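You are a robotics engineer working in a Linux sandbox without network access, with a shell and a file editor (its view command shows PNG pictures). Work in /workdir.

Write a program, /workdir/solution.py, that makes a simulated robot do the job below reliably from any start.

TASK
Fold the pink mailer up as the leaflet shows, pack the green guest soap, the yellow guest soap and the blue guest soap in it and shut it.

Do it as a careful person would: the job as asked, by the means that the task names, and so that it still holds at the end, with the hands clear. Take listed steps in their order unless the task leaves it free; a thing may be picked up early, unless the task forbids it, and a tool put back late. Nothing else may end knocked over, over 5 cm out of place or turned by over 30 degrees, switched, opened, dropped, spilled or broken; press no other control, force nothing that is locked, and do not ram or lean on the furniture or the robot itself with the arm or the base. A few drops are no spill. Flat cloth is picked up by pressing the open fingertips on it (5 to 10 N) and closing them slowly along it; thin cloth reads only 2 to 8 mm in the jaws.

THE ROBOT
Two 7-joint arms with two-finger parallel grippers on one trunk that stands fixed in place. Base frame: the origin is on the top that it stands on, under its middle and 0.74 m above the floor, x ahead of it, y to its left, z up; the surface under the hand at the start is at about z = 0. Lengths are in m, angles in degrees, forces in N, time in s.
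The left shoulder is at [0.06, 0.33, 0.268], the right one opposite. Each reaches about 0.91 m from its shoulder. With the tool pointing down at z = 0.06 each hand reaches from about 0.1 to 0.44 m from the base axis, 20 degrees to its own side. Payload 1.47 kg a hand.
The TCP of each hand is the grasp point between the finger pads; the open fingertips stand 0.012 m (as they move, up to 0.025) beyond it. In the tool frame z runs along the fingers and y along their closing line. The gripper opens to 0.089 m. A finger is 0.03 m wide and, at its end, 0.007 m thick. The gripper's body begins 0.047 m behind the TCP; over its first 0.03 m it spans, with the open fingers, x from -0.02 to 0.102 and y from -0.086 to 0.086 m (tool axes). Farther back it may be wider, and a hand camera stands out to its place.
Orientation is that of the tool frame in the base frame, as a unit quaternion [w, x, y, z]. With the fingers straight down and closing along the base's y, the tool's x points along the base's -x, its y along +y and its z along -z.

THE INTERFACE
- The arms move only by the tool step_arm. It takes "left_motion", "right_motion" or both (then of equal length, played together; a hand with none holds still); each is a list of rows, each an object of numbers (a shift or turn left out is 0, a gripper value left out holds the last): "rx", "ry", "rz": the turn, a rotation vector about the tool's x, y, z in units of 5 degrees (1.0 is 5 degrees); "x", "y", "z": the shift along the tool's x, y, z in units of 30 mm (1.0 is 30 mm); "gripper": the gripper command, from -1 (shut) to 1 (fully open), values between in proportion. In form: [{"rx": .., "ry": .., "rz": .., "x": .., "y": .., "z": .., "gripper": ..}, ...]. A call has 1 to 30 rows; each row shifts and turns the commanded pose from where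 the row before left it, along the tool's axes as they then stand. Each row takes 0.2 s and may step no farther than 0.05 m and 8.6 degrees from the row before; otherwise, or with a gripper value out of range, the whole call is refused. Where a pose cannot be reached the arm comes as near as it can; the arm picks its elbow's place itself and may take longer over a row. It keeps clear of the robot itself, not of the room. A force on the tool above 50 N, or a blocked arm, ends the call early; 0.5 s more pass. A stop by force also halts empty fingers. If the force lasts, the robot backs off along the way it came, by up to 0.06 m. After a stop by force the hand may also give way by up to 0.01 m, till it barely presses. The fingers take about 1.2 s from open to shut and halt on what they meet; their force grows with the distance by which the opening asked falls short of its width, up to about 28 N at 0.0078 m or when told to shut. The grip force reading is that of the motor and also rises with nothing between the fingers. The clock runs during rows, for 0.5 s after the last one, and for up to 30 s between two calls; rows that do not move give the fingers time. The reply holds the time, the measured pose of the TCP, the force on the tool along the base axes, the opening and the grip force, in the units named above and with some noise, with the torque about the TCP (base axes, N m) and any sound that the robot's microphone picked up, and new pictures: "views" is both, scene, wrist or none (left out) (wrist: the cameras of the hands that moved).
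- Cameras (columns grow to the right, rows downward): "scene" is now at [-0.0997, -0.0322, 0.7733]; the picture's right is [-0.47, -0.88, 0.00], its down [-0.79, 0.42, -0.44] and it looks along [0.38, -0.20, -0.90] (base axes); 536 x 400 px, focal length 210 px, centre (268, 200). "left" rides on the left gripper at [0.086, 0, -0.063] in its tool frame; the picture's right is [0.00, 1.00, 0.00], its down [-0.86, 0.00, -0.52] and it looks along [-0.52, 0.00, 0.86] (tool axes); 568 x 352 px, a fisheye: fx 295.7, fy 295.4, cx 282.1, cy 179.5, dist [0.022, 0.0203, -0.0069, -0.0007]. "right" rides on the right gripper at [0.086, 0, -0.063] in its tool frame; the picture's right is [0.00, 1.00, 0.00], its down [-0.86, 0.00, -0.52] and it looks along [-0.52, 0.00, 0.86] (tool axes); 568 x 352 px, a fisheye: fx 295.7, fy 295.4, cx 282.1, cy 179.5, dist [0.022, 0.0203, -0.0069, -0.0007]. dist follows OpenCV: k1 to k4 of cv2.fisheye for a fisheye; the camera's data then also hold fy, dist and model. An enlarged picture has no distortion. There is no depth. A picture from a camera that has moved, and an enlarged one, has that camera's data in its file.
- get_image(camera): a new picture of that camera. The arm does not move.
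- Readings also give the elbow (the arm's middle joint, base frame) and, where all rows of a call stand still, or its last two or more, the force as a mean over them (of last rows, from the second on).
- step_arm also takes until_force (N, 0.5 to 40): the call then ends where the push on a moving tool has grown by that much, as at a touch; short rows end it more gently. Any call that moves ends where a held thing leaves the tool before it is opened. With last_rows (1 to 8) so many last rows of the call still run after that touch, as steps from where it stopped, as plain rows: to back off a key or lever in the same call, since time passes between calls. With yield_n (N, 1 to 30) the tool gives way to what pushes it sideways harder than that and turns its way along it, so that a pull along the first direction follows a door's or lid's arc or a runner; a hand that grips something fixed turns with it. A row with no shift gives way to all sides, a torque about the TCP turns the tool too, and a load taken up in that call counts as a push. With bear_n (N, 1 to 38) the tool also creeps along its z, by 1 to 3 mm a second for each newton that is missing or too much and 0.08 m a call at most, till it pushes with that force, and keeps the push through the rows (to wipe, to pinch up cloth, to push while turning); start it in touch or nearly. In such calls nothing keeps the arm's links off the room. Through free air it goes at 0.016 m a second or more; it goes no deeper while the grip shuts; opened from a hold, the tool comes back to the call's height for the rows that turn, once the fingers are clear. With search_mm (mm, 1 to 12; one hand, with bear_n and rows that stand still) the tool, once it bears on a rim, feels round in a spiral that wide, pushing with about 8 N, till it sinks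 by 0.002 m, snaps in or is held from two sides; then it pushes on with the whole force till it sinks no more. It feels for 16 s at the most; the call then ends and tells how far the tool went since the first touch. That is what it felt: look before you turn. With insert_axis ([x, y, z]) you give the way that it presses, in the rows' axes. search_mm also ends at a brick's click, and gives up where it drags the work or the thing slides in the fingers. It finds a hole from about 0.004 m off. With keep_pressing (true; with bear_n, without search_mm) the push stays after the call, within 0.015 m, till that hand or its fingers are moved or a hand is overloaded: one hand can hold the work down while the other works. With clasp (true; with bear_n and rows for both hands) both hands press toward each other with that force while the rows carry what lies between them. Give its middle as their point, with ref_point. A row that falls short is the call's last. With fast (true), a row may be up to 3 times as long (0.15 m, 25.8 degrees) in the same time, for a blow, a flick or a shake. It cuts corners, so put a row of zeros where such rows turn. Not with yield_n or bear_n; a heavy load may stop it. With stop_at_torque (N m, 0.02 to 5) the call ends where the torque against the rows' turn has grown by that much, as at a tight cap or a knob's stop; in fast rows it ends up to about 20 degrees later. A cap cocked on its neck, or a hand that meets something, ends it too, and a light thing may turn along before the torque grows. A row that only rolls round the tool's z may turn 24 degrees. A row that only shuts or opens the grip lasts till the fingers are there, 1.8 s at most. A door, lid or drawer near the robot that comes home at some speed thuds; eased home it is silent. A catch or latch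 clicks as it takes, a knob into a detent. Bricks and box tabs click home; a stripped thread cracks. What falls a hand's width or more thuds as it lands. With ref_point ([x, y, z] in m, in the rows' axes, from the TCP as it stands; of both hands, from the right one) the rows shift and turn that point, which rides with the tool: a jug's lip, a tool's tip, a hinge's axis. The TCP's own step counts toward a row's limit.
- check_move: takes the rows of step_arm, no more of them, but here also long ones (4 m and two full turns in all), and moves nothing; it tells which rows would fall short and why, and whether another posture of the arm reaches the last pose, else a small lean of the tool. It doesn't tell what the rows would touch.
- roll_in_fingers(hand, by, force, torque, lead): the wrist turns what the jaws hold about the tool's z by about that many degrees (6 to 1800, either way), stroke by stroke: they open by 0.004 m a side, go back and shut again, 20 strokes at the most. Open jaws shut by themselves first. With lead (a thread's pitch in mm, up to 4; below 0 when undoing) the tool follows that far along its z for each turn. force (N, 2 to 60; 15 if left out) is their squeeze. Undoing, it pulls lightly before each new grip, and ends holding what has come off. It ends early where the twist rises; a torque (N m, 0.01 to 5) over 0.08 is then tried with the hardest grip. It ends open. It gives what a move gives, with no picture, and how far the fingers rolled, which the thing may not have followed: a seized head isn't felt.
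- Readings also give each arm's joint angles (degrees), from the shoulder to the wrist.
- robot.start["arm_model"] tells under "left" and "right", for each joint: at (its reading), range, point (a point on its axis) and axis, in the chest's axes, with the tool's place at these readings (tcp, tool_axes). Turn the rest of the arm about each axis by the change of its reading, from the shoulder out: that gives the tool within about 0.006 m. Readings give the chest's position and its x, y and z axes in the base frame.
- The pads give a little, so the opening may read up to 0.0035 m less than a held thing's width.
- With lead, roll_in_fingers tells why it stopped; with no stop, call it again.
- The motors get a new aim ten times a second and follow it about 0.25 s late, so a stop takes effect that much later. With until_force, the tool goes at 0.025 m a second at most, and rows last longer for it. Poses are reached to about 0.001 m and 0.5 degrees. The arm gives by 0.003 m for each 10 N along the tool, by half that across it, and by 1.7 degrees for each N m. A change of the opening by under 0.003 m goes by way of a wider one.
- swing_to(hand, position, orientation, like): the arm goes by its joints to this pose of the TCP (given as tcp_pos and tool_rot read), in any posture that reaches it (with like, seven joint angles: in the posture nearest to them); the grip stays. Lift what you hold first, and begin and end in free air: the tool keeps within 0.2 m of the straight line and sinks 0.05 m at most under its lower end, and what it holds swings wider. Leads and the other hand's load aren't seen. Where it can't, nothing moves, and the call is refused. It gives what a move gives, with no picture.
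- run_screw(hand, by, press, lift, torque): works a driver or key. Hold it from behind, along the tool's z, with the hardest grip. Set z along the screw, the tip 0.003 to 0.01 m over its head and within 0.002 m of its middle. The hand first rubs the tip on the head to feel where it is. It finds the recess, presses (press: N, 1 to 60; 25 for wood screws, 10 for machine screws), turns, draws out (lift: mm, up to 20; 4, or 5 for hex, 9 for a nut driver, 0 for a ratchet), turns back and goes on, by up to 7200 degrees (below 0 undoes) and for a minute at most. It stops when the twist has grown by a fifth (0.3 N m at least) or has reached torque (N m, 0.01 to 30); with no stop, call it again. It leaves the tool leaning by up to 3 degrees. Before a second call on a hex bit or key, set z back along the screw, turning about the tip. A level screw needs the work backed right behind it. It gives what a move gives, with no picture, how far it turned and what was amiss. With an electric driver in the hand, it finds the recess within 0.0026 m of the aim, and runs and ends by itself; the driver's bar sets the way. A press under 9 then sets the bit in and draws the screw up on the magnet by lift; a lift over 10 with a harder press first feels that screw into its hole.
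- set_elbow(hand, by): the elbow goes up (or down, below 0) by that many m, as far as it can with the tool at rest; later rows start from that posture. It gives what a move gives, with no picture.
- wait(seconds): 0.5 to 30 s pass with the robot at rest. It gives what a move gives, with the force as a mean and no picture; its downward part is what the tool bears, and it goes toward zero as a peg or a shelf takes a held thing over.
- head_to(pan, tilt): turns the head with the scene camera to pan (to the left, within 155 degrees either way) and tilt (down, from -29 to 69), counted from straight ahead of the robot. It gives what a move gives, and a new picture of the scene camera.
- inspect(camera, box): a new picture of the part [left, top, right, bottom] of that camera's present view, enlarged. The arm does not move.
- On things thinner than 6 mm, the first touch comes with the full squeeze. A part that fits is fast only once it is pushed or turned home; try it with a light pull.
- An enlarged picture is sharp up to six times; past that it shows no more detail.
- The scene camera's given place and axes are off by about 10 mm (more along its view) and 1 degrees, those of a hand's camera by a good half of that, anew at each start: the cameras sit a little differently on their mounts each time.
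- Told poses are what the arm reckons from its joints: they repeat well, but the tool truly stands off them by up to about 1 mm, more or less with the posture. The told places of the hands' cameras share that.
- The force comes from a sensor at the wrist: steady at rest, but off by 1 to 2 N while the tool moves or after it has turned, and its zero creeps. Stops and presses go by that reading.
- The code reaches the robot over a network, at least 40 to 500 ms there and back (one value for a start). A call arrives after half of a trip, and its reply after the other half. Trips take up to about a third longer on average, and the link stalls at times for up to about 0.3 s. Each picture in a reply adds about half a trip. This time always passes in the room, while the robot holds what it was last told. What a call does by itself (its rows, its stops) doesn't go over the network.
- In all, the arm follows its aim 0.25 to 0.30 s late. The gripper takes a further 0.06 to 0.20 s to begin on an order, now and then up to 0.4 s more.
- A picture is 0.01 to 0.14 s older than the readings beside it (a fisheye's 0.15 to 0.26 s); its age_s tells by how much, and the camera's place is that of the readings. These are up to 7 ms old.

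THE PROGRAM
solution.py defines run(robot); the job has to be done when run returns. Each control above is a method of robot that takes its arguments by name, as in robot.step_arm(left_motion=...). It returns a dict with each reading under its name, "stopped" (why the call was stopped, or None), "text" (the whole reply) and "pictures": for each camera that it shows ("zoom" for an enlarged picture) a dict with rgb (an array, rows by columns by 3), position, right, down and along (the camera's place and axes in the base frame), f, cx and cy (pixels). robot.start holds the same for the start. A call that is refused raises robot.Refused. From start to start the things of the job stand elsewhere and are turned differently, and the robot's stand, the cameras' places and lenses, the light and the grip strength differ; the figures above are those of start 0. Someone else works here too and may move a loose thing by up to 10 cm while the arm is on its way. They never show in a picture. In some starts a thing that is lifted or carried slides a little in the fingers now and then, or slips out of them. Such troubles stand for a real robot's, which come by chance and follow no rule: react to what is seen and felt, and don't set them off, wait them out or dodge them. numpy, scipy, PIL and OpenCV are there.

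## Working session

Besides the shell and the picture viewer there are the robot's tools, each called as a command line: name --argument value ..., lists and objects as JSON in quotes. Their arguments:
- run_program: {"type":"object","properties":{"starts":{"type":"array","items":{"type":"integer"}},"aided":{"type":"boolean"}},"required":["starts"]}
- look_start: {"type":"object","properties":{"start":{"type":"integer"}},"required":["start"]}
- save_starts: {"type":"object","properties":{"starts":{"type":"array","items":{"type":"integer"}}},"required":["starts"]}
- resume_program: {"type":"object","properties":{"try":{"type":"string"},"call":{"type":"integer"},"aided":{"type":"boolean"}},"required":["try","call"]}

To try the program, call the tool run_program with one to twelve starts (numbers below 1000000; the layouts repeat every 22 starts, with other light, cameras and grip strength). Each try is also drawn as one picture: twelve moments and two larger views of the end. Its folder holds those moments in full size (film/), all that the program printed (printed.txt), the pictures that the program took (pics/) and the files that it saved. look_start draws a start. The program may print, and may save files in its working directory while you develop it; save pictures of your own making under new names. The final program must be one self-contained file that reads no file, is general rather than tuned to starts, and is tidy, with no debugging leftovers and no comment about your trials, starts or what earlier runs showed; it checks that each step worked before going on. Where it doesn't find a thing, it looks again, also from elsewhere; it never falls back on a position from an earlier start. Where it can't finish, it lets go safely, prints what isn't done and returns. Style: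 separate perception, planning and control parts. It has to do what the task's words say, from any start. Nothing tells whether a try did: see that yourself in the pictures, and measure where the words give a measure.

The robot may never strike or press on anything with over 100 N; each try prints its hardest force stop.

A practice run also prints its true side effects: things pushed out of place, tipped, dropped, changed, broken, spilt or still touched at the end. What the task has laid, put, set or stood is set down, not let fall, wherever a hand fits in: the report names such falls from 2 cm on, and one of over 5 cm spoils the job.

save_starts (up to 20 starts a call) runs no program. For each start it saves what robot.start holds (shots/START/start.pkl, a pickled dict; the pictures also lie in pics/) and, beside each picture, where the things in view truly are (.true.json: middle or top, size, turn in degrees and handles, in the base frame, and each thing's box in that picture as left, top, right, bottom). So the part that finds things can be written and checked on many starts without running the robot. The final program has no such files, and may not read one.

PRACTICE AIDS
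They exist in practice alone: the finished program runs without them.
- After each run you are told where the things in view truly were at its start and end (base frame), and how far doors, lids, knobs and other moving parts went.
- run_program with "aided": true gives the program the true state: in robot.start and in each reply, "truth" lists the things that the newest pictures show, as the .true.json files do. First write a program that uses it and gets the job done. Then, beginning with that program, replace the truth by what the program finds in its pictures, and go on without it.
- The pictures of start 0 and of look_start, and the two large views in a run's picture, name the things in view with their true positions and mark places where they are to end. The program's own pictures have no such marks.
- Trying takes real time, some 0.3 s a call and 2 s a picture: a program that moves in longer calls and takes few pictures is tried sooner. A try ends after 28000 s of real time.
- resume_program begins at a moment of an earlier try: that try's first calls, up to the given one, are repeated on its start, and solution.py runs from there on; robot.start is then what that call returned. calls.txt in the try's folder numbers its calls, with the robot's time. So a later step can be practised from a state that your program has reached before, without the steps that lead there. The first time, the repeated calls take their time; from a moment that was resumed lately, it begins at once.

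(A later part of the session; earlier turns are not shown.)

```bash
cd /workdir && ls && wc -l src/*.py
```

```text
__pycache__
dev
keep
mont.py
pics
runs
shots
solution.py
src
start0
  307 src/a_base.py
  438 src/b_perception.py
  552 src/c_planning.py
  173 src/d_control.py
  422 src/e_job.py
 1892 total
```

```bash
cd /workdir && cat src/a_base.py src/c_planning.py
```

```text
"""Fold the pink mailer as its leaflet shows, pack the three guest soaps in it and shut it.

Lengths are in mm, angles in degrees and forces in N. The file has five parts: models, perception,
planning, control and the job itself.

A hand's pose is an array of seven numbers: the point between its fingertips (x, y, z), the bearing of its
camera, the lean of its wrist toward x and toward y, and the gap between its fingers.
"""
import functools
import heapq
import itertools
import math
import re

import cv2
import numpy as np
from scipy import ndimage
from scipy.spatial.transform import Rotation

# ======================================================================================================
# Models: geometry, the robot and the things
# ======================================================================================================

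LEFT, RIGHT = -1, 1
NAME = {LEFT: "left", RIGHT: "right"}
WIDE = 88.8                                 # gap of the open fingers
PAD = 6.4                                   # thickness of a fingertip
BLADE = 15.0                                # half the width of a fingertip
TO_END, TO_MIDDLE, TO_FRONT = 0, 180, 270   # which way a hand's camera points over the mailer
BASE = {LEFT: np.array([60, 330]), RIGHT: np.array([60, -330])}
POSTS = np.array([(0, 0), *BASE.values()])  # the mast and the bases of the arms
SOAPS, SOAP_SIZE = ("green", "yellow", "blue"), np.array([70.0, 45.0, 20.0])


class Trouble(Exception):
    """A move did not go as planned."""


def sin(angle):
    return math.sin(math.radians(angle))


def cos(angle):
    return math.cos(math.radians(angle))


def wrap(angle):
    return (angle + 180) % 360 - 180


def bearing(vector):
    return math.degrees(math.atan2(vector[1], vector[0]))


def spin(angle):
    return np.array([[cos(angle), -sin(angle)], [sin(angle), cos(angle)]])


def turn(rotation_vector):
    return Rotation.from_rotvec(np.radians(rotation_vector)).as_matrix()


def shifted(pose, xy=(0, 0), z=0):
    return pose + np.array([xy[0], xy[1], z, 0, 0, 0, 0])


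def at_height(pose, z):
    return shifted(pose, z=z - pose[2])


def with_gap(pose, gap):
    return np.append(pose[:6], gap)


def finger_reach(gap):
    """How far the fingertips stand beyond the TCP."""
    return float(np.interp(gap, [0, 20, 40, 60, 75, WIDE], [24.5, 25.3, 24.3, 21.2, 17.4, 12.3]))


def tool_axes(pose):
    c, s = cos(pose[3]), sin(pose[3])
    return turn([-pose[5], pose[4], 0]) @ np.array([[c, s, 0], [s, -c, 0], [0, 0, -1]])


def tcp_of(pose):
    axes = tool_axes(pose)
    return pose[:3] - axes[:, 2] * finger_reach(pose[6]), axes


def drawn_back(pose, distance):
    return pose - np.append(tool_axes(pose)[:, 2] * distance, np.zeros(4))


def pose_change(a, b):
    change = b - a
    change[3] = wrap(change[3])
    return change


def steps_needed(a, b, pace, turn_pace=7):
    change = pose_change(a, b)
    return max(1, math.ceil(np.linalg.norm(change[:3]) / pace), math.ceil(np.linalg.norm(change[3:6]) / turn_pace))


def between(a, b, steps):
    """Even steps from pose a to pose b; the fingers go to their new gap at once."""
    return [with_gap(b - pose_change(a, b) * (1 - k / steps), b[6]) for k in range(1, steps + 1)]


def sampled(path, pace, turn_pace):
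    legs = [between(a, b, steps_needed(a, b, pace, turn_pace)) for a, b in zip(path, path[1:])]
    return sum(legs, [path[0]])


def block_points(*limits):
    """A grid of points through a block, given the low and high end along each axis."""
    lines = [np.linspace(low, high, 2 + int((high - low) / 22)) for low, high in limits]
    return np.stack(np.meshgrid(*lines), -1).reshape(-1, len(limits))


HAND_SHAPES = {}


def hand_points(pose):
    """Points that fill the hand: fingers, knuckles, body, plug and camera."""
    gap = round(pose[6])
    if gap not in HAND_SHAPES:
        half, body = gap / 2, 47.5 + finger_reach(gap)
        points = np.vstack([
            block_points((-BLADE, BLADE), (half, half + PAD), (0, 41)),
            block_points((-8, 8), (half + PAD, half + 13.4), (10, 41)),
            block_points((-14, 14), (half, half + 26), (50, 60)),
            block_points((-7, 7), (40, 50 + 0.39 * gap), (58 + 0.15 * gap, 72 + 0.15 * gap)),
            block_points((-23, 23), (0, 48), (body, body + 30)),
            block_points((-30, 30), (0, 46), (body + 30, body + 75)),
            block_points((-32, 32), (0, 32), (body + 75, body + 220)),
            block_points((-53, -30), (0, 13), (body + 29, body + 75)),
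            block_points((30, 80), (0, 10), (body + 45, body + 70)),
            block_points((72, 103), (0, 12), (body + 13, body + 50))])
        HAND_SHAPES[gap] = np.vstack([points * [1, 1, -1], points * [1, -1, -1]])
    return pose[:3] + HAND_SHAPES[gap] @ tool_axes(pose).T


class Frame:
    """A place and a turn on the table."""

    def __init__(self, x, y, yaw):
        self.xy, self.yaw = np.array([x, y], float), float(yaw)

    def way(self, X, Y):
        return spin(self.yaw) @ [X, Y]

    def point(self, X, Y, z=0):
        return np.append(self.xy + self.way(X, Y), z)

    def placed(self, points):
        return np.concatenate([points[..., :2] @ spin(self.yaw).T + self.xy, points[..., 2:]], -1)

    def local(self, points):
        return np.concatenate([(points[..., :2] - self.xy) @ spin(self.yaw), points[..., 2:]], -1)

    def toward(self, other, part):
        return Frame(*(self.xy + (other.xy - self.xy) * part), self.yaw + wrap(other.yaw - self.yaw) * part)

    def off(self, other, radius=150):
        """How far a point at that radius may lie from where the other frame would put it."""
        return np.linalg.norm(self.xy - other.xy) + radius * abs(math.radians(wrap(self.yaw - other.yaw)))

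    def pose(self, side, X, Y, z, camera, out=0, back=0, gap=0, at=(0, 0, 0)):
        """A pose as for the right hand, mirrored for the left one; `at` is the point of the fingers that is meant."""
        pose = np.array([*self.point(side * X, Y, z), self.yaw + 90 + side * (camera - 90),
                         *self.way(side * out, back), gap])
        if any(at):
            pose[:3] -= tool_axes(pose) @ [at[0], side * at[1], at[2]]
        return pose


def mailer_panels():
    """The flat blank: each panel's parent, a point of its crease, the way to its free edge, and its outline.

    X runs along the box toward the right arm, and Y from the middle of the bottom toward the lid.
    """
    def across(half):
        return half + [(-x, y) for x, y in half[::-1]]

    def along(half):
        return half + [(x, -y) for x, y in half[::-1]]

    panels = {
        "bottom": (None, (0, 0), (0, 1), across([(103.2, -51.5), (103.2, 51.5)])),
        "front": ("bottom", (0, -51.5), (0, -1),
                  across([(100, -51.5), (100, -104.5), (11, -104.5), (8, -97), (3, -94)])),
        "back": ("bottom", (0, 51.5), (0, 1), across([(100, 51.5), (100, 104.5)])),
        "lid": ("back", (0, 104.5), (0, 1), across([(92, 104.5), (92, 204.3)])),
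        "tuck": ("lid", (0, 204.3), (0, 1), across([(87.5, 204.3), (86.7, 232), (84.5, 240), (78.5, 247), (69, 250)])),
    }
    ear = [(100, 54.7), (143.5, 54.7), (147, 58), (147, 87.8), (123, 100.7), (100, 102.7)]
    wing = [(92, 107), (103, 110), (114, 118), (126, 131), (135.7, 148), (135.7, 182), (92, 197)]
    for side in NAME:
        for name, parent, outline in (
                ("front ear", "front", [(x, -y) for x, y in ear]),
                ("back ear", "back", ear),
                ("wing", "lid", wing),
                ("outer", "bottom", along([(103.2, 53), (156.2, 53)])),
                ("top", ("outer", side), along([(156.2, 48.7), (163.2, 48.5)])),
                ("inner", ("top", side), along([(163.2, 48.5), (214.2, 47), (214.2, 10), (217, 8.5)]))):
            panels[name, side] = (parent, (side * outline[0][0], 0), (side, 0), [(side * x, y) for x, y in outline])
    return {name: (parent, crease, out, np.array(outline, float))
            for name, (parent, crease, out, outline) in panels.items()}


PANELS = mailer_panels()
HALF_CARD = 1.5


def outline_distance(points, outline):
    """How far flat points lie outside an outline; below zero inside it."""
    sides = np.roll(outline, -1, 0) - outline
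    to = points[:, None, :2] - outline
    along = np.clip((to * sides).sum(2) / (sides * sides).sum(1), 0, 1)
    distance = np.linalg.norm(to - along[..., None] * sides, axis=2).min(1)
    cross = sides[:, 0] * to[..., 1] - sides[:, 1] * to[..., 0]
    crossings = ((to[..., 1] < 0) != (to[..., 1] < sides[:, 1])) & (cross * sides[:, 1] > 0)
    return np.where(crossings.sum(1) % 2, -distance, distance)


class Mailer(Frame):
    """Where the mailer lies and how far each of its creases is folded."""

    def __init__(self, x, y, yaw, folds=()):
        super().__init__(x, y, yaw)
        self.folds = {**dict.fromkeys(PANELS, 0.0), **dict(folds)}

    def moved(self, place):
        return Mailer(*place.xy, place.yaw, self.folds)

    def folded(self, folds):
        return Mailer(*self.xy, self.yaw, {**self.folds, **dict(folds)})

    def panel_frames(self):
        """For each panel, the turn and shift that take a point (X, Y, 0) of the flat blank to the base frame."""
        frames = {None: (turn([0, 0, self.yaw]), self.point(0, 0, HALF_CARD))}
        folds = turn([np.array([out[1], -out[0], 0]) * self.folds[name] for name, (_, _, out, _) in PANELS.items()])
        for fold, (name, (parent, crease, _, _)) in zip(folds, PANELS.items()):
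            axes, origin = frames[parent]
            crease = np.append(crease, 0)
            frames[name] = axes @ fold, origin + axes @ (crease - fold @ crease)
        del frames[None]
        return frames

    def distance(self, points):
        """How near the points come to the card."""
        gaps = []
        for name, (axes, origin) in self.panel_frames().items():
            flat = (points - origin) @ axes
            beside = np.maximum(outline_distance(flat, PANELS[name][3]), 0)
            gaps.append(np.hypot(beside, np.maximum(abs(flat[:, 2]) - HALF_CARD, 0)))
        return np.min(gaps, 0)


def soap_distance(soap, points):
    beyond = abs(soap.local(points) - [0, 0, SOAP_SIZE[2] / 2]) - SOAP_SIZE / 2
    return np.linalg.norm(np.maximum(beyond, 0), axis=-1)


class Arm:
    """The kinematics of one arm."""

    def __init__(self, model, chest):
        self.at, self.limits = np.array(model["at"]), np.array(model["range"])
        self.points = (np.array(model["point"]) + chest) * 1000
        self.axes = np.array(model["axis"]) / np.linalg.norm(model["axis"], axis=1)[:, None]
        self.tcp = (np.array(model["tcp"]) + chest) * 1000
        self.tool = np.array(model["tool_axes"]).T
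        self.base = self.points[0, :2]

    def forward(self, joints):
        """The TCP, the tool's axes, and a point and the direction of each joint's axis."""
        axes, origin, points, directions = np.eye(3), np.zeros(3), [], []
        for point, axis, step in zip(self.points, self.axes, turn(self.axes * (joints - self.at)[:, None])):
            points.append(axes @ point + origin)
            directions.append(axes @ axis)
            origin, axes = origin + axes @ (point - step @ point), axes @ step
        return axes @ self.tcp + origin, axes @ self.tool, np.array(points), np.array(directions)

    def follow(self, joints, pose, swivel=None):
        """The joint angles that reach a pose with the least motion, or None; `swivel` is a wish for the third."""
        goal, axes = tcp_of(pose)
        for _ in range(40):
            tcp, tool, points, directions = self.forward(joints)
            miss = np.append((goal - tcp) / 300, Rotation.from_matrix(axes @ tool.T).as_rotvec())
            jacobian = np.vstack([np.cross(directions, tcp - points).T / 300, directions.T])
            inverse = jacobian.T @ np.linalg.inv(jacobian @ jacobian.T + 1e-4 * np.eye(6))
            step = np.degrees(inverse @ miss)
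            if swivel is not None:
                step += (np.eye(7) - inverse @ jacobian)[2] * (swivel - joints[2])
            size = np.abs(step).max()
            joints = joints + step * 15 / max(size, 15)
            if size < 1:
                return joints
        return None

    def posture(self, pose, swivel):
        sense, heading = self.axes[0, 2], bearing(pose[:2] + 4 * pose[4:6] - self.base)
        guess = np.array([sense * heading, -25, 0, 145, 0, 50, sense * wrap(heading - pose[3])])
        joints = self.follow(guess, pose, swivel)
        return None if joints is None else np.append(joints[:6], wrap(joints[6]))


# ======================================================================================================
# Planning: the strokes that fold the card, where to work, and how the arms get there
# ======================================================================================================
# Card springs back by about two fifths of a fold, so each crease is bent well past where it is to stay.

CRUISE = 250                                # height of the fingertips between jobs, above the standing lid
AHEAD = Frame(0, 0, -90)                    # the mailer is worked on with its lid away from the robot
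LOOKOUT = (240, 305, 330, 90, 12, -5)
OUTLOOKS = ((330, 300, 330, 90, -20, 0), (130, 260, 290, 10, 0, 0), (200, 310, 250, 250, 12, 10), LOOKOUT)
SLOTS, SLOT_Y = (-55, 55, 0), 4             # where the soaps lie in the box
LOW_LIFT, HIGH_LIFT = 28, 70                # a soap is carried over the table and over the box's wall

# Spots on opposite edges where a finger of the left hand and one of the right can take the flat blank between them:
# X, Y and the bearing of the push.
CLASPS = ([((-X, Y, 0), (X, Y, 180)) for X, Y in ((87.5, 223), (135.7, 165), (147, 77), (147, -77))]
          + [((front, -104.5, 90), (end, 250, 270)) for front, end in ((80, 55), (-30, 55), (30, -55), (-80, -55))])
CLASPS = np.array(CLASPS + [spots[::-1] for spots in CLASPS])
BLANK_MIDDLE = np.array([0, 52])
BLANK_CORNERS = np.array([(side * X, Y, 0) for side in NAME for X, Y in (
    (50, -104), (123, -101), (147, -88), (214, -47), (217, 0), (214, 47), (147, 88), (136, 182), (82, 244), (30, 250))])


def sweep(start, end, step):
    return np.linspace(start, end, 1 + max(1, math.ceil(abs(end - start) / step)))


def through(*stages):
    return [values for a, b in zip(stages, stages[1:]) for values in np.linspace(a, b, 9)]


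def card_point(folds, panel, X, Y, inward=0):
    """Where a point of the flat blank gets to in the mailer's frame, and the way its panel faces."""
    axes, origin = Mailer(0, 0, 0, folds).panel_frames()[panel]
    return axes @ [X, Y, inward] + origin, axes[:, 2]


def lid_slope(folds):
    return folds["back"] + folds["lid"]


def tuck_slope(folds):
    return lid_slope(folds) + folds["tuck"]


def lid_chord(folds):
    """The slope of the line from the back crease to the end of the tuck."""
    return bearing(card_point(folds, "tuck", 0, 250)[0][1:] - [51.5, HALF_CARD])
< truncated lines 357-603 >
...er.local(soap.placed(block_points((-35, 35), (-22.5, 22.5))))
    return (abs(corners - [0, SLOT_Y]) <= [87, 46]).all()


class Grasp:
    """One hand's hold on a soap: `quarter` turns from along it, and a lean toward the hand's camera."""

    def __init__(self, side, quarter, lean):
        self.side, self.quarter, self.lean = side, quarter, lean
        self.width = SOAP_SIZE[1 - quarter % 2]
        self.open, self.tight = min(WIDE, self.width + 21), self.width - 8

    def pose(self, soap, lift, gap):
        along = Frame(*soap.xy, soap.yaw + 90 * self.quarter)
        return along.pose(RIGHT, 8 * np.sign(self.lean) * (abs(self.lean) < 20), 0,
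                          lift + 9 + BLADE * abs(sin(self.lean)), TO_END, self.lean, gap=gap)


class Planner:
    """Chooses places, grasps and postures that keep the arms clear of the room and of the things."""

    def __init__(self, start):
        self.arms = {side: Arm(start["arm_model"][NAME[side]], np.array(start["chest position"])) for side in NAME}
        self.low, self.high = np.array([-260.0, -425]), np.array([590.0, 425])
        self.scene, self.lead, self.stations = None, LEFT, {}

    def lay_out(self, scene):
        """Sets where the mailer lies for each stage. The lead hand is the one with more of the table beside it."""
        table, self.scene = scene.table, scene
        self.low[1], self.high[1] = min(-425, table.low[1] - 25), max(425, table.high[1] + 25)
        self.lead = LEFT if table.high[1] > -table.low[1] else RIGHT
        aside, edge = -self.lead, table.high[0]
        flat = min(100, table.free_ahead(-5 * aside, 45) - 292, table.free_ahead(10 * aside, 90) - 260)
        if edge < flat + 265:
            flat = max(flat, edge - 175)
        x = min(255, edge - 45)
        self.stations = {name: Frame(X, Y * aside, AHEAD.yaw) for name, (X, Y) in {
            "flat": (flat, 10), "lid": (min(190, table.free_ahead(100 * aside, 120) - 178), 100),
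            "front": (min(240, x), 15), -self.lead: (x, 55), self.lead: (x, -55), "shut": (min(245, x), 130)}.items()}

    def leeway(self, side, joints):
        """How far a posture is from the joints' ends, from the mast, and from where walls may stand."""
        if joints is None:
            return -math.inf
        arm = self.arms[side]
        _, _, points, axes = arm.forward(joints)
        links = np.array([points[2], points[3] + 50 * axes[3], points[3] - 50 * axes[3],
                          points[4] + 30 * axes[5], points[4] - 30 * axes[5], points[6]])[:, :2]
        room = min((links - self.low).min(), (self.high - links).min(), np.linalg.norm(links, axis=1).min() - 15) - 50
        return min(room, 4 * (joints - arm.limits[:, 0] - 1).min(), 4 * (arm.limits[:, 1] - joints - 1).min())

    def way_in(self, side, pose):
        """From a gate on the arm's own side, where it can swing freely, round its base to above a pose."""
        base = self.arms[side].base
        radius, heading = np.linalg.norm(pose[:2] - base), bearing(pose[:2] - base)
        outward = 10 * side - heading
        stages = np.linspace([280, heading + outward, CRUISE, pose[3] + outward, 0, 0, pose[6]],
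                             [radius, heading, max(CRUISE, pose[2]), *pose[3:]], 2 + int(abs(outward) / 12))
        return [np.array([*(base + spin(heading)[:, 0] * radius), *rest]) for radius, heading, *rest in stages]

    def rehearse(self, side, path):
        """The best posture at the gate for the way in, along a path and out again."""
        return self.best_posture(side, sampled(self.way_in(side, path[0]) + path + self.way_in(side, path[-1])[::-1], 90, 25))

    def best_posture(self, side, poses):
        """The least leeway on the way through some poses, and the posture at the first that leaves most of it."""
        arm, best = self.arms[side], (-math.inf, None)
        for swivel in (20, 0, 40, 30, 55, -20):
            joints = first = arm.posture(poses[0], swivel)
            least = self.leeway(side, joints)
            for pose in poses:
                if least <= best[0]:
                    break
                joints = arm.follow(joints, pose)
                least = min(least, self.leeway(side, joints))
            if least > best[0]:
                best = least, first
            if least > 20:
                break
        return best

    def is_free(self, side, path, margin=4):
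        points = np.vstack([hand_points(pose) for pose in sampled(self.way_in(side, path[0]) + path, 40, 20)])
        room = min(self.scene.room_around(points).min(), self.scene.to_soaps(points).min())
        return room > margin and self.rehearse(side, path)[0] > 0

    def turning_places(self):
        """Places in the middle of the table by way of which the flat blank can be turned round."""
        x = min(self.scene.table.high[0] - 75, 250)
        return [Frame(*([x - back, y] - spin(yaw) @ BLANK_MIDDLE), yaw)
                for back in (0, 40, 80) for y in (0, -70, 70) for yaw in range(0, 360, 10)]

    def likely_clasps(self, start, goal):
        """The clasps that, by a rough test, have room all the way from one place to another."""
        scene, table = self.scene, self.scene.table
        stages = [start.toward(goal, part) for part in np.linspace(0, 1, 7)]
        corners = np.array([stage.placed(BLANK_CORNERS) for stage in stages])
        room = np.minimum(table.at(table.to_thing, corners), scene.to_soaps(corners)).min(1)
        if room.min() < min(10, room[0] - 1):
            return []
        tips = np.stack([stage.placed(CLASPS * [1, 1, 0]) for stage in stages], 2)
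        arms = tips[..., :2] - POSTS[1:, None]
        reach, across = np.linalg.norm(arms, axis=-1), (tips[:, 0] - tips[:, 1])[:, None]
        apart = (arms[..., 0] * across[..., 1] - arms[..., 1] * across[..., 0]) / reach
        beyond = (arms * across[..., :2]).sum(-1) / reach * [[-1], [1]]
        good = ((reach > 105) & (reach < 580) & (arms[..., 0] > 0.15 * reach) & (np.maximum(apart, beyond) > 110)
                & (scene.room_around(tips + [0, 0, 80]) > 30))
        return CLASPS[good.all((1, 2))]

    def leans(self, side, spot, stages):
        """The leans at which a finger at that spot keeps its wrist off the arm's base and spares the table's edge."""
        for lean in (0, 12, -12, 22, -22, 32, -32):
            path = [edge_finger(spot, 90, lean, stage, 8) for stage in stages]
            if (all(np.linalg.norm(drawn_back(pose, 300)[:2] - BASE[side]) > 240 for pose in path)
                    and self.scene.table.spares_edge(path)):
                yield lean

    def clasping_fingers(self, spots, stages):
        """A finger of each hand that can stay at its spot on the blank's edge through those stages, or None."""
        leans, fingers = [list(self.leans(side, spot, stages)) for side, spot in zip(NAME, spots)], {}
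        for side, spot, choice in zip(NAME, spots, leans if all(leans) else ()):
            for lean, camera in itertools.product(choice, (90 * side, -90 * side)):
                fingers[side] = functools.partial(edge_finger, spot, camera, lean)
                if self.is_free(side, finger_path(fingers[side], stages)):
                    break
            else:
                return None
        return fingers or None

    def next_slide(self, station):
        """The stages and the two fingers of the first in the shortest series of slides to a station."""
        mailer, count = self.scene.mailer, itertools.count()
        if lid_chord(mailer.folds) > 8:
            return slide(mailer, mailer, station), {side: functools.partial(tuck_finger, side) for side in NAME}

        def slides_from(start, cost, first):
            for goal in unreached:
                if abs(wrap(goal.yaw - start.yaw)) < 85:
                    left = (goal is not station) * (0.5 + goal.off(station, 400) / 400)
                    heapq.heappush(queue, (cost + left, next(count), cost + 1, start, goal, first))

        queue, unreached = [], [station, *self.turning_places()]
        slides_from(mailer, 0, None)
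        while queue:
            *_, cost, start, goal, first = heapq.heappop(queue)
            for spots in self.likely_clasps(start, goal) if goal in unreached else ():
                stages = slide(mailer, start, goal)
                fingers = self.clasping_fingers(spots, stages)
                if fingers:
                    if goal is station:
                        return first or (stages, fingers)
                    unreached.remove(goal)
                    slides_from(goal, cost, first or (stages, fingers))
                    break
        raise Trouble("there is no room to slide the blank")

    def in_the_way(self, soap, margin=25):
        """Whether a soap lies where the unfolded mailer will be or pass."""
        mailer, points = self.scene.mailer, soap.placed(block_points((-35, 35), (-22.5, 22.5), (0, 0)))
        places = [self.stations[name] for name in ("lid", "front", LEFT, RIGHT)]
        if abs(wrap(mailer.yaw - AHEAD.yaw)) > 85:
            places += self.turning_places()[:36:2]
        if lid_slope(mailer.folds) < 30:
            places += slide(mailer, mailer, self.stations["flat"])
        return Mailer(0, 0, 0).distance(np.vstack([place.local(points) for place in places])).min() < margin

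    def _passes(self, colour, grasp, stages, gap):
        """Whether hand and soap keep clear through the stages, each a place of the soap and its lift."""
        scene = self.scene
        hand = np.vstack([hand_points(grasp.pose(soap, lift, gap)) for soap, lift in stages])
        load = [soap.placed(block_points((-35, 35), (-22.5, 22.5), (lift, lift + 20))) for soap, lift in stages if lift > 9]
        points = np.vstack([hand, *load])
        near = points[(np.linalg.norm(points[:, :2] - scene.mailer.xy, axis=1) < 280) & (points[:, 2] < 210)]
        return (scene.room_around(points).min() > 8 and scene.to_soaps(points, colour).min() > 2
                and (scene.mailer.distance(near) > np.where(near[:, 2] > 20, 11, 2.5)).all())

    def nearer_side(self, place):
        return min(NAME, key=lambda side: np.linalg.norm(place.xy - self.arms[side].base))

    def grasps(self, colour, soap, quarters, leans):
        sides = [self.nearer_side(soap)] + [-self.nearer_side(soap)] * (abs(soap.xy[1]) < 200).item()
        for side, lean, quarter in itertools.product(sides, leans, quarters):
            grasp = Grasp(side, quarter, lean)
            for grasp.open in (grasp.open, grasp.width + 9):
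                if self._passes(colour, grasp, [(soap, 0), (soap, 9)], grasp.open):
                    if self.rehearse(side, [grasp.pose(soap, 0, grasp.open)])[0] > 0:
                        yield grasp
                    break

    def route(self, colour, grasp, ending):
        """A short, low and clear way for a soap round the arm's base and on through the stages of `ending`, or None."""
        soap, base = self.scene.soaps[colour], self.arms[grasp.side].base

        def polar(place, lift):
            heading = bearing(place.xy - base)
            return np.array([np.linalg.norm(place.xy - base), heading, wrap(place.yaw + 90 * grasp.quarter - heading), lift])

        def stage(node):
            radius, heading, twist, lift = origin + cell * node
            return Frame(*(base + spin(heading)[:, 0] * radius), heading + twist - 90 * grasp.quarter), lift

        def is_clear(node):
            return self._passes(colour, grasp, [stage(node)], grasp.width)

        origin, cell = polar(soap, LOW_LIFT), np.array([20, 4, 15, HIGH_LIFT - LOW_LIFT])
        goal, steps = np.round((polar(*ending[0]) - origin) / cell), np.array(list(itertools.product((-1, 0, 1), repeat=4)))
        queue, seen = [(0, 0, [(0, 0, 0, 0)])], set()
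        while queue and len(seen) < 1500:
            _, cost, nodes = heapq.heappop(queue)
            last = nodes[-1]
            if last in seen or cost and is_clear(last) and not is_clear(np.mean(nodes[-2:], 0)):
                continue
            seen.add(last)
            if cost and not is_clear(last):
                continue
            if (last == goal).all():
                stages = [(soap, 0), (soap, LOW_LIFT), *map(stage, nodes[1:-1]), *ending]
                path = [grasp.pose(place, lift, grasp.tight) for place, lift in stages]
                return path if self.rehearse(grasp.side, path)[0] > 0 else None
            for node in last + steps[last[3] + steps[:, 3] >= 0]:
                spent = cost + np.linalg.norm(node - last) + 0.3 * node[3] ** 2
                heapq.heappush(queue, (spent + 3 * np.linalg.norm(node - goal), spent, nodes + [tuple(node)]))
        return None

    def packing(self, colour):
        """A grasp and a path that take a soap to a free place in the box, or None."""
        mailer, soaps = self.scene.mailer, self.scene.soaps
        others = [mailer.local(soap.xy)[0] for name, soap in soaps.items() if name != colour and is_packed(mailer, soap)]
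        slot = max(SLOTS, key=lambda X: min([abs(X - other) for other in others] + [45]))
        for grasp in self.grasps(colour, soaps[colour], (0, 2), (15,)):
            ending = [(Frame(*mailer.point(X, Y)[:2], mailer.yaw - 90 - 90 * grasp.quarter), lift)
                      for X, Y, lift in ((140 * grasp.side, -20, HIGH_LIFT), (slot, -10, HIGH_LIFT),
                                         (slot, SLOT_Y - 2, HIGH_LIFT), (slot, SLOT_Y, 3))]
            path = self.route(colour, grasp, ending)
            if path:
                return grasp, path
        return None

    def parking(self, colour):
        """A grasp and a path that set a soap aside, lying so that it can be packed from there."""
        table, soap = self.scene.table, self.scene.soaps[colour]
        for grasp in self.grasps(colour, soap, (0, 2, 1, 3), (0, 15, -15, 30, -30, -42)):
            base = self.arms[grasp.side].base
            spots = [Frame(*(base + spin(heading)[:, 0] * radius), heading - 180 * (grasp.quarter > 1))
                     for radius in (180, 210, 250, 290, 330) for heading in range(-100, 101, 5)]
            spots = [spot for spot in spots if table.at(table.inset, spot.xy) > 38
                     and table.at(table.to_thing, spot.xy) > 65 and self.scene.to_soaps(spot.point(0, 0), colour) > 50]
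            spots.sort(key=lambda spot: np.linalg.norm(spot.xy - soap.xy))
            good = (spot for spot in spots if not self.in_the_way(spot, 37)
                    and self._passes(colour, grasp, [(spot, 0)], grasp.width + 12)
                    and self.rehearse(grasp.side, [grasp.pose(spot, 0, grasp.open)])[0] > 0
                    and any(self.grasps(colour, spot, (0, 2), (15,))))
            for spot in itertools.islice(good, 3):
                path = self.route(colour, grasp, [(spot, LOW_LIFT), (spot, 0)])
                if path:
                    return grasp, path
        raise Trouble(f"there is no way to move the {colour} soap")
```

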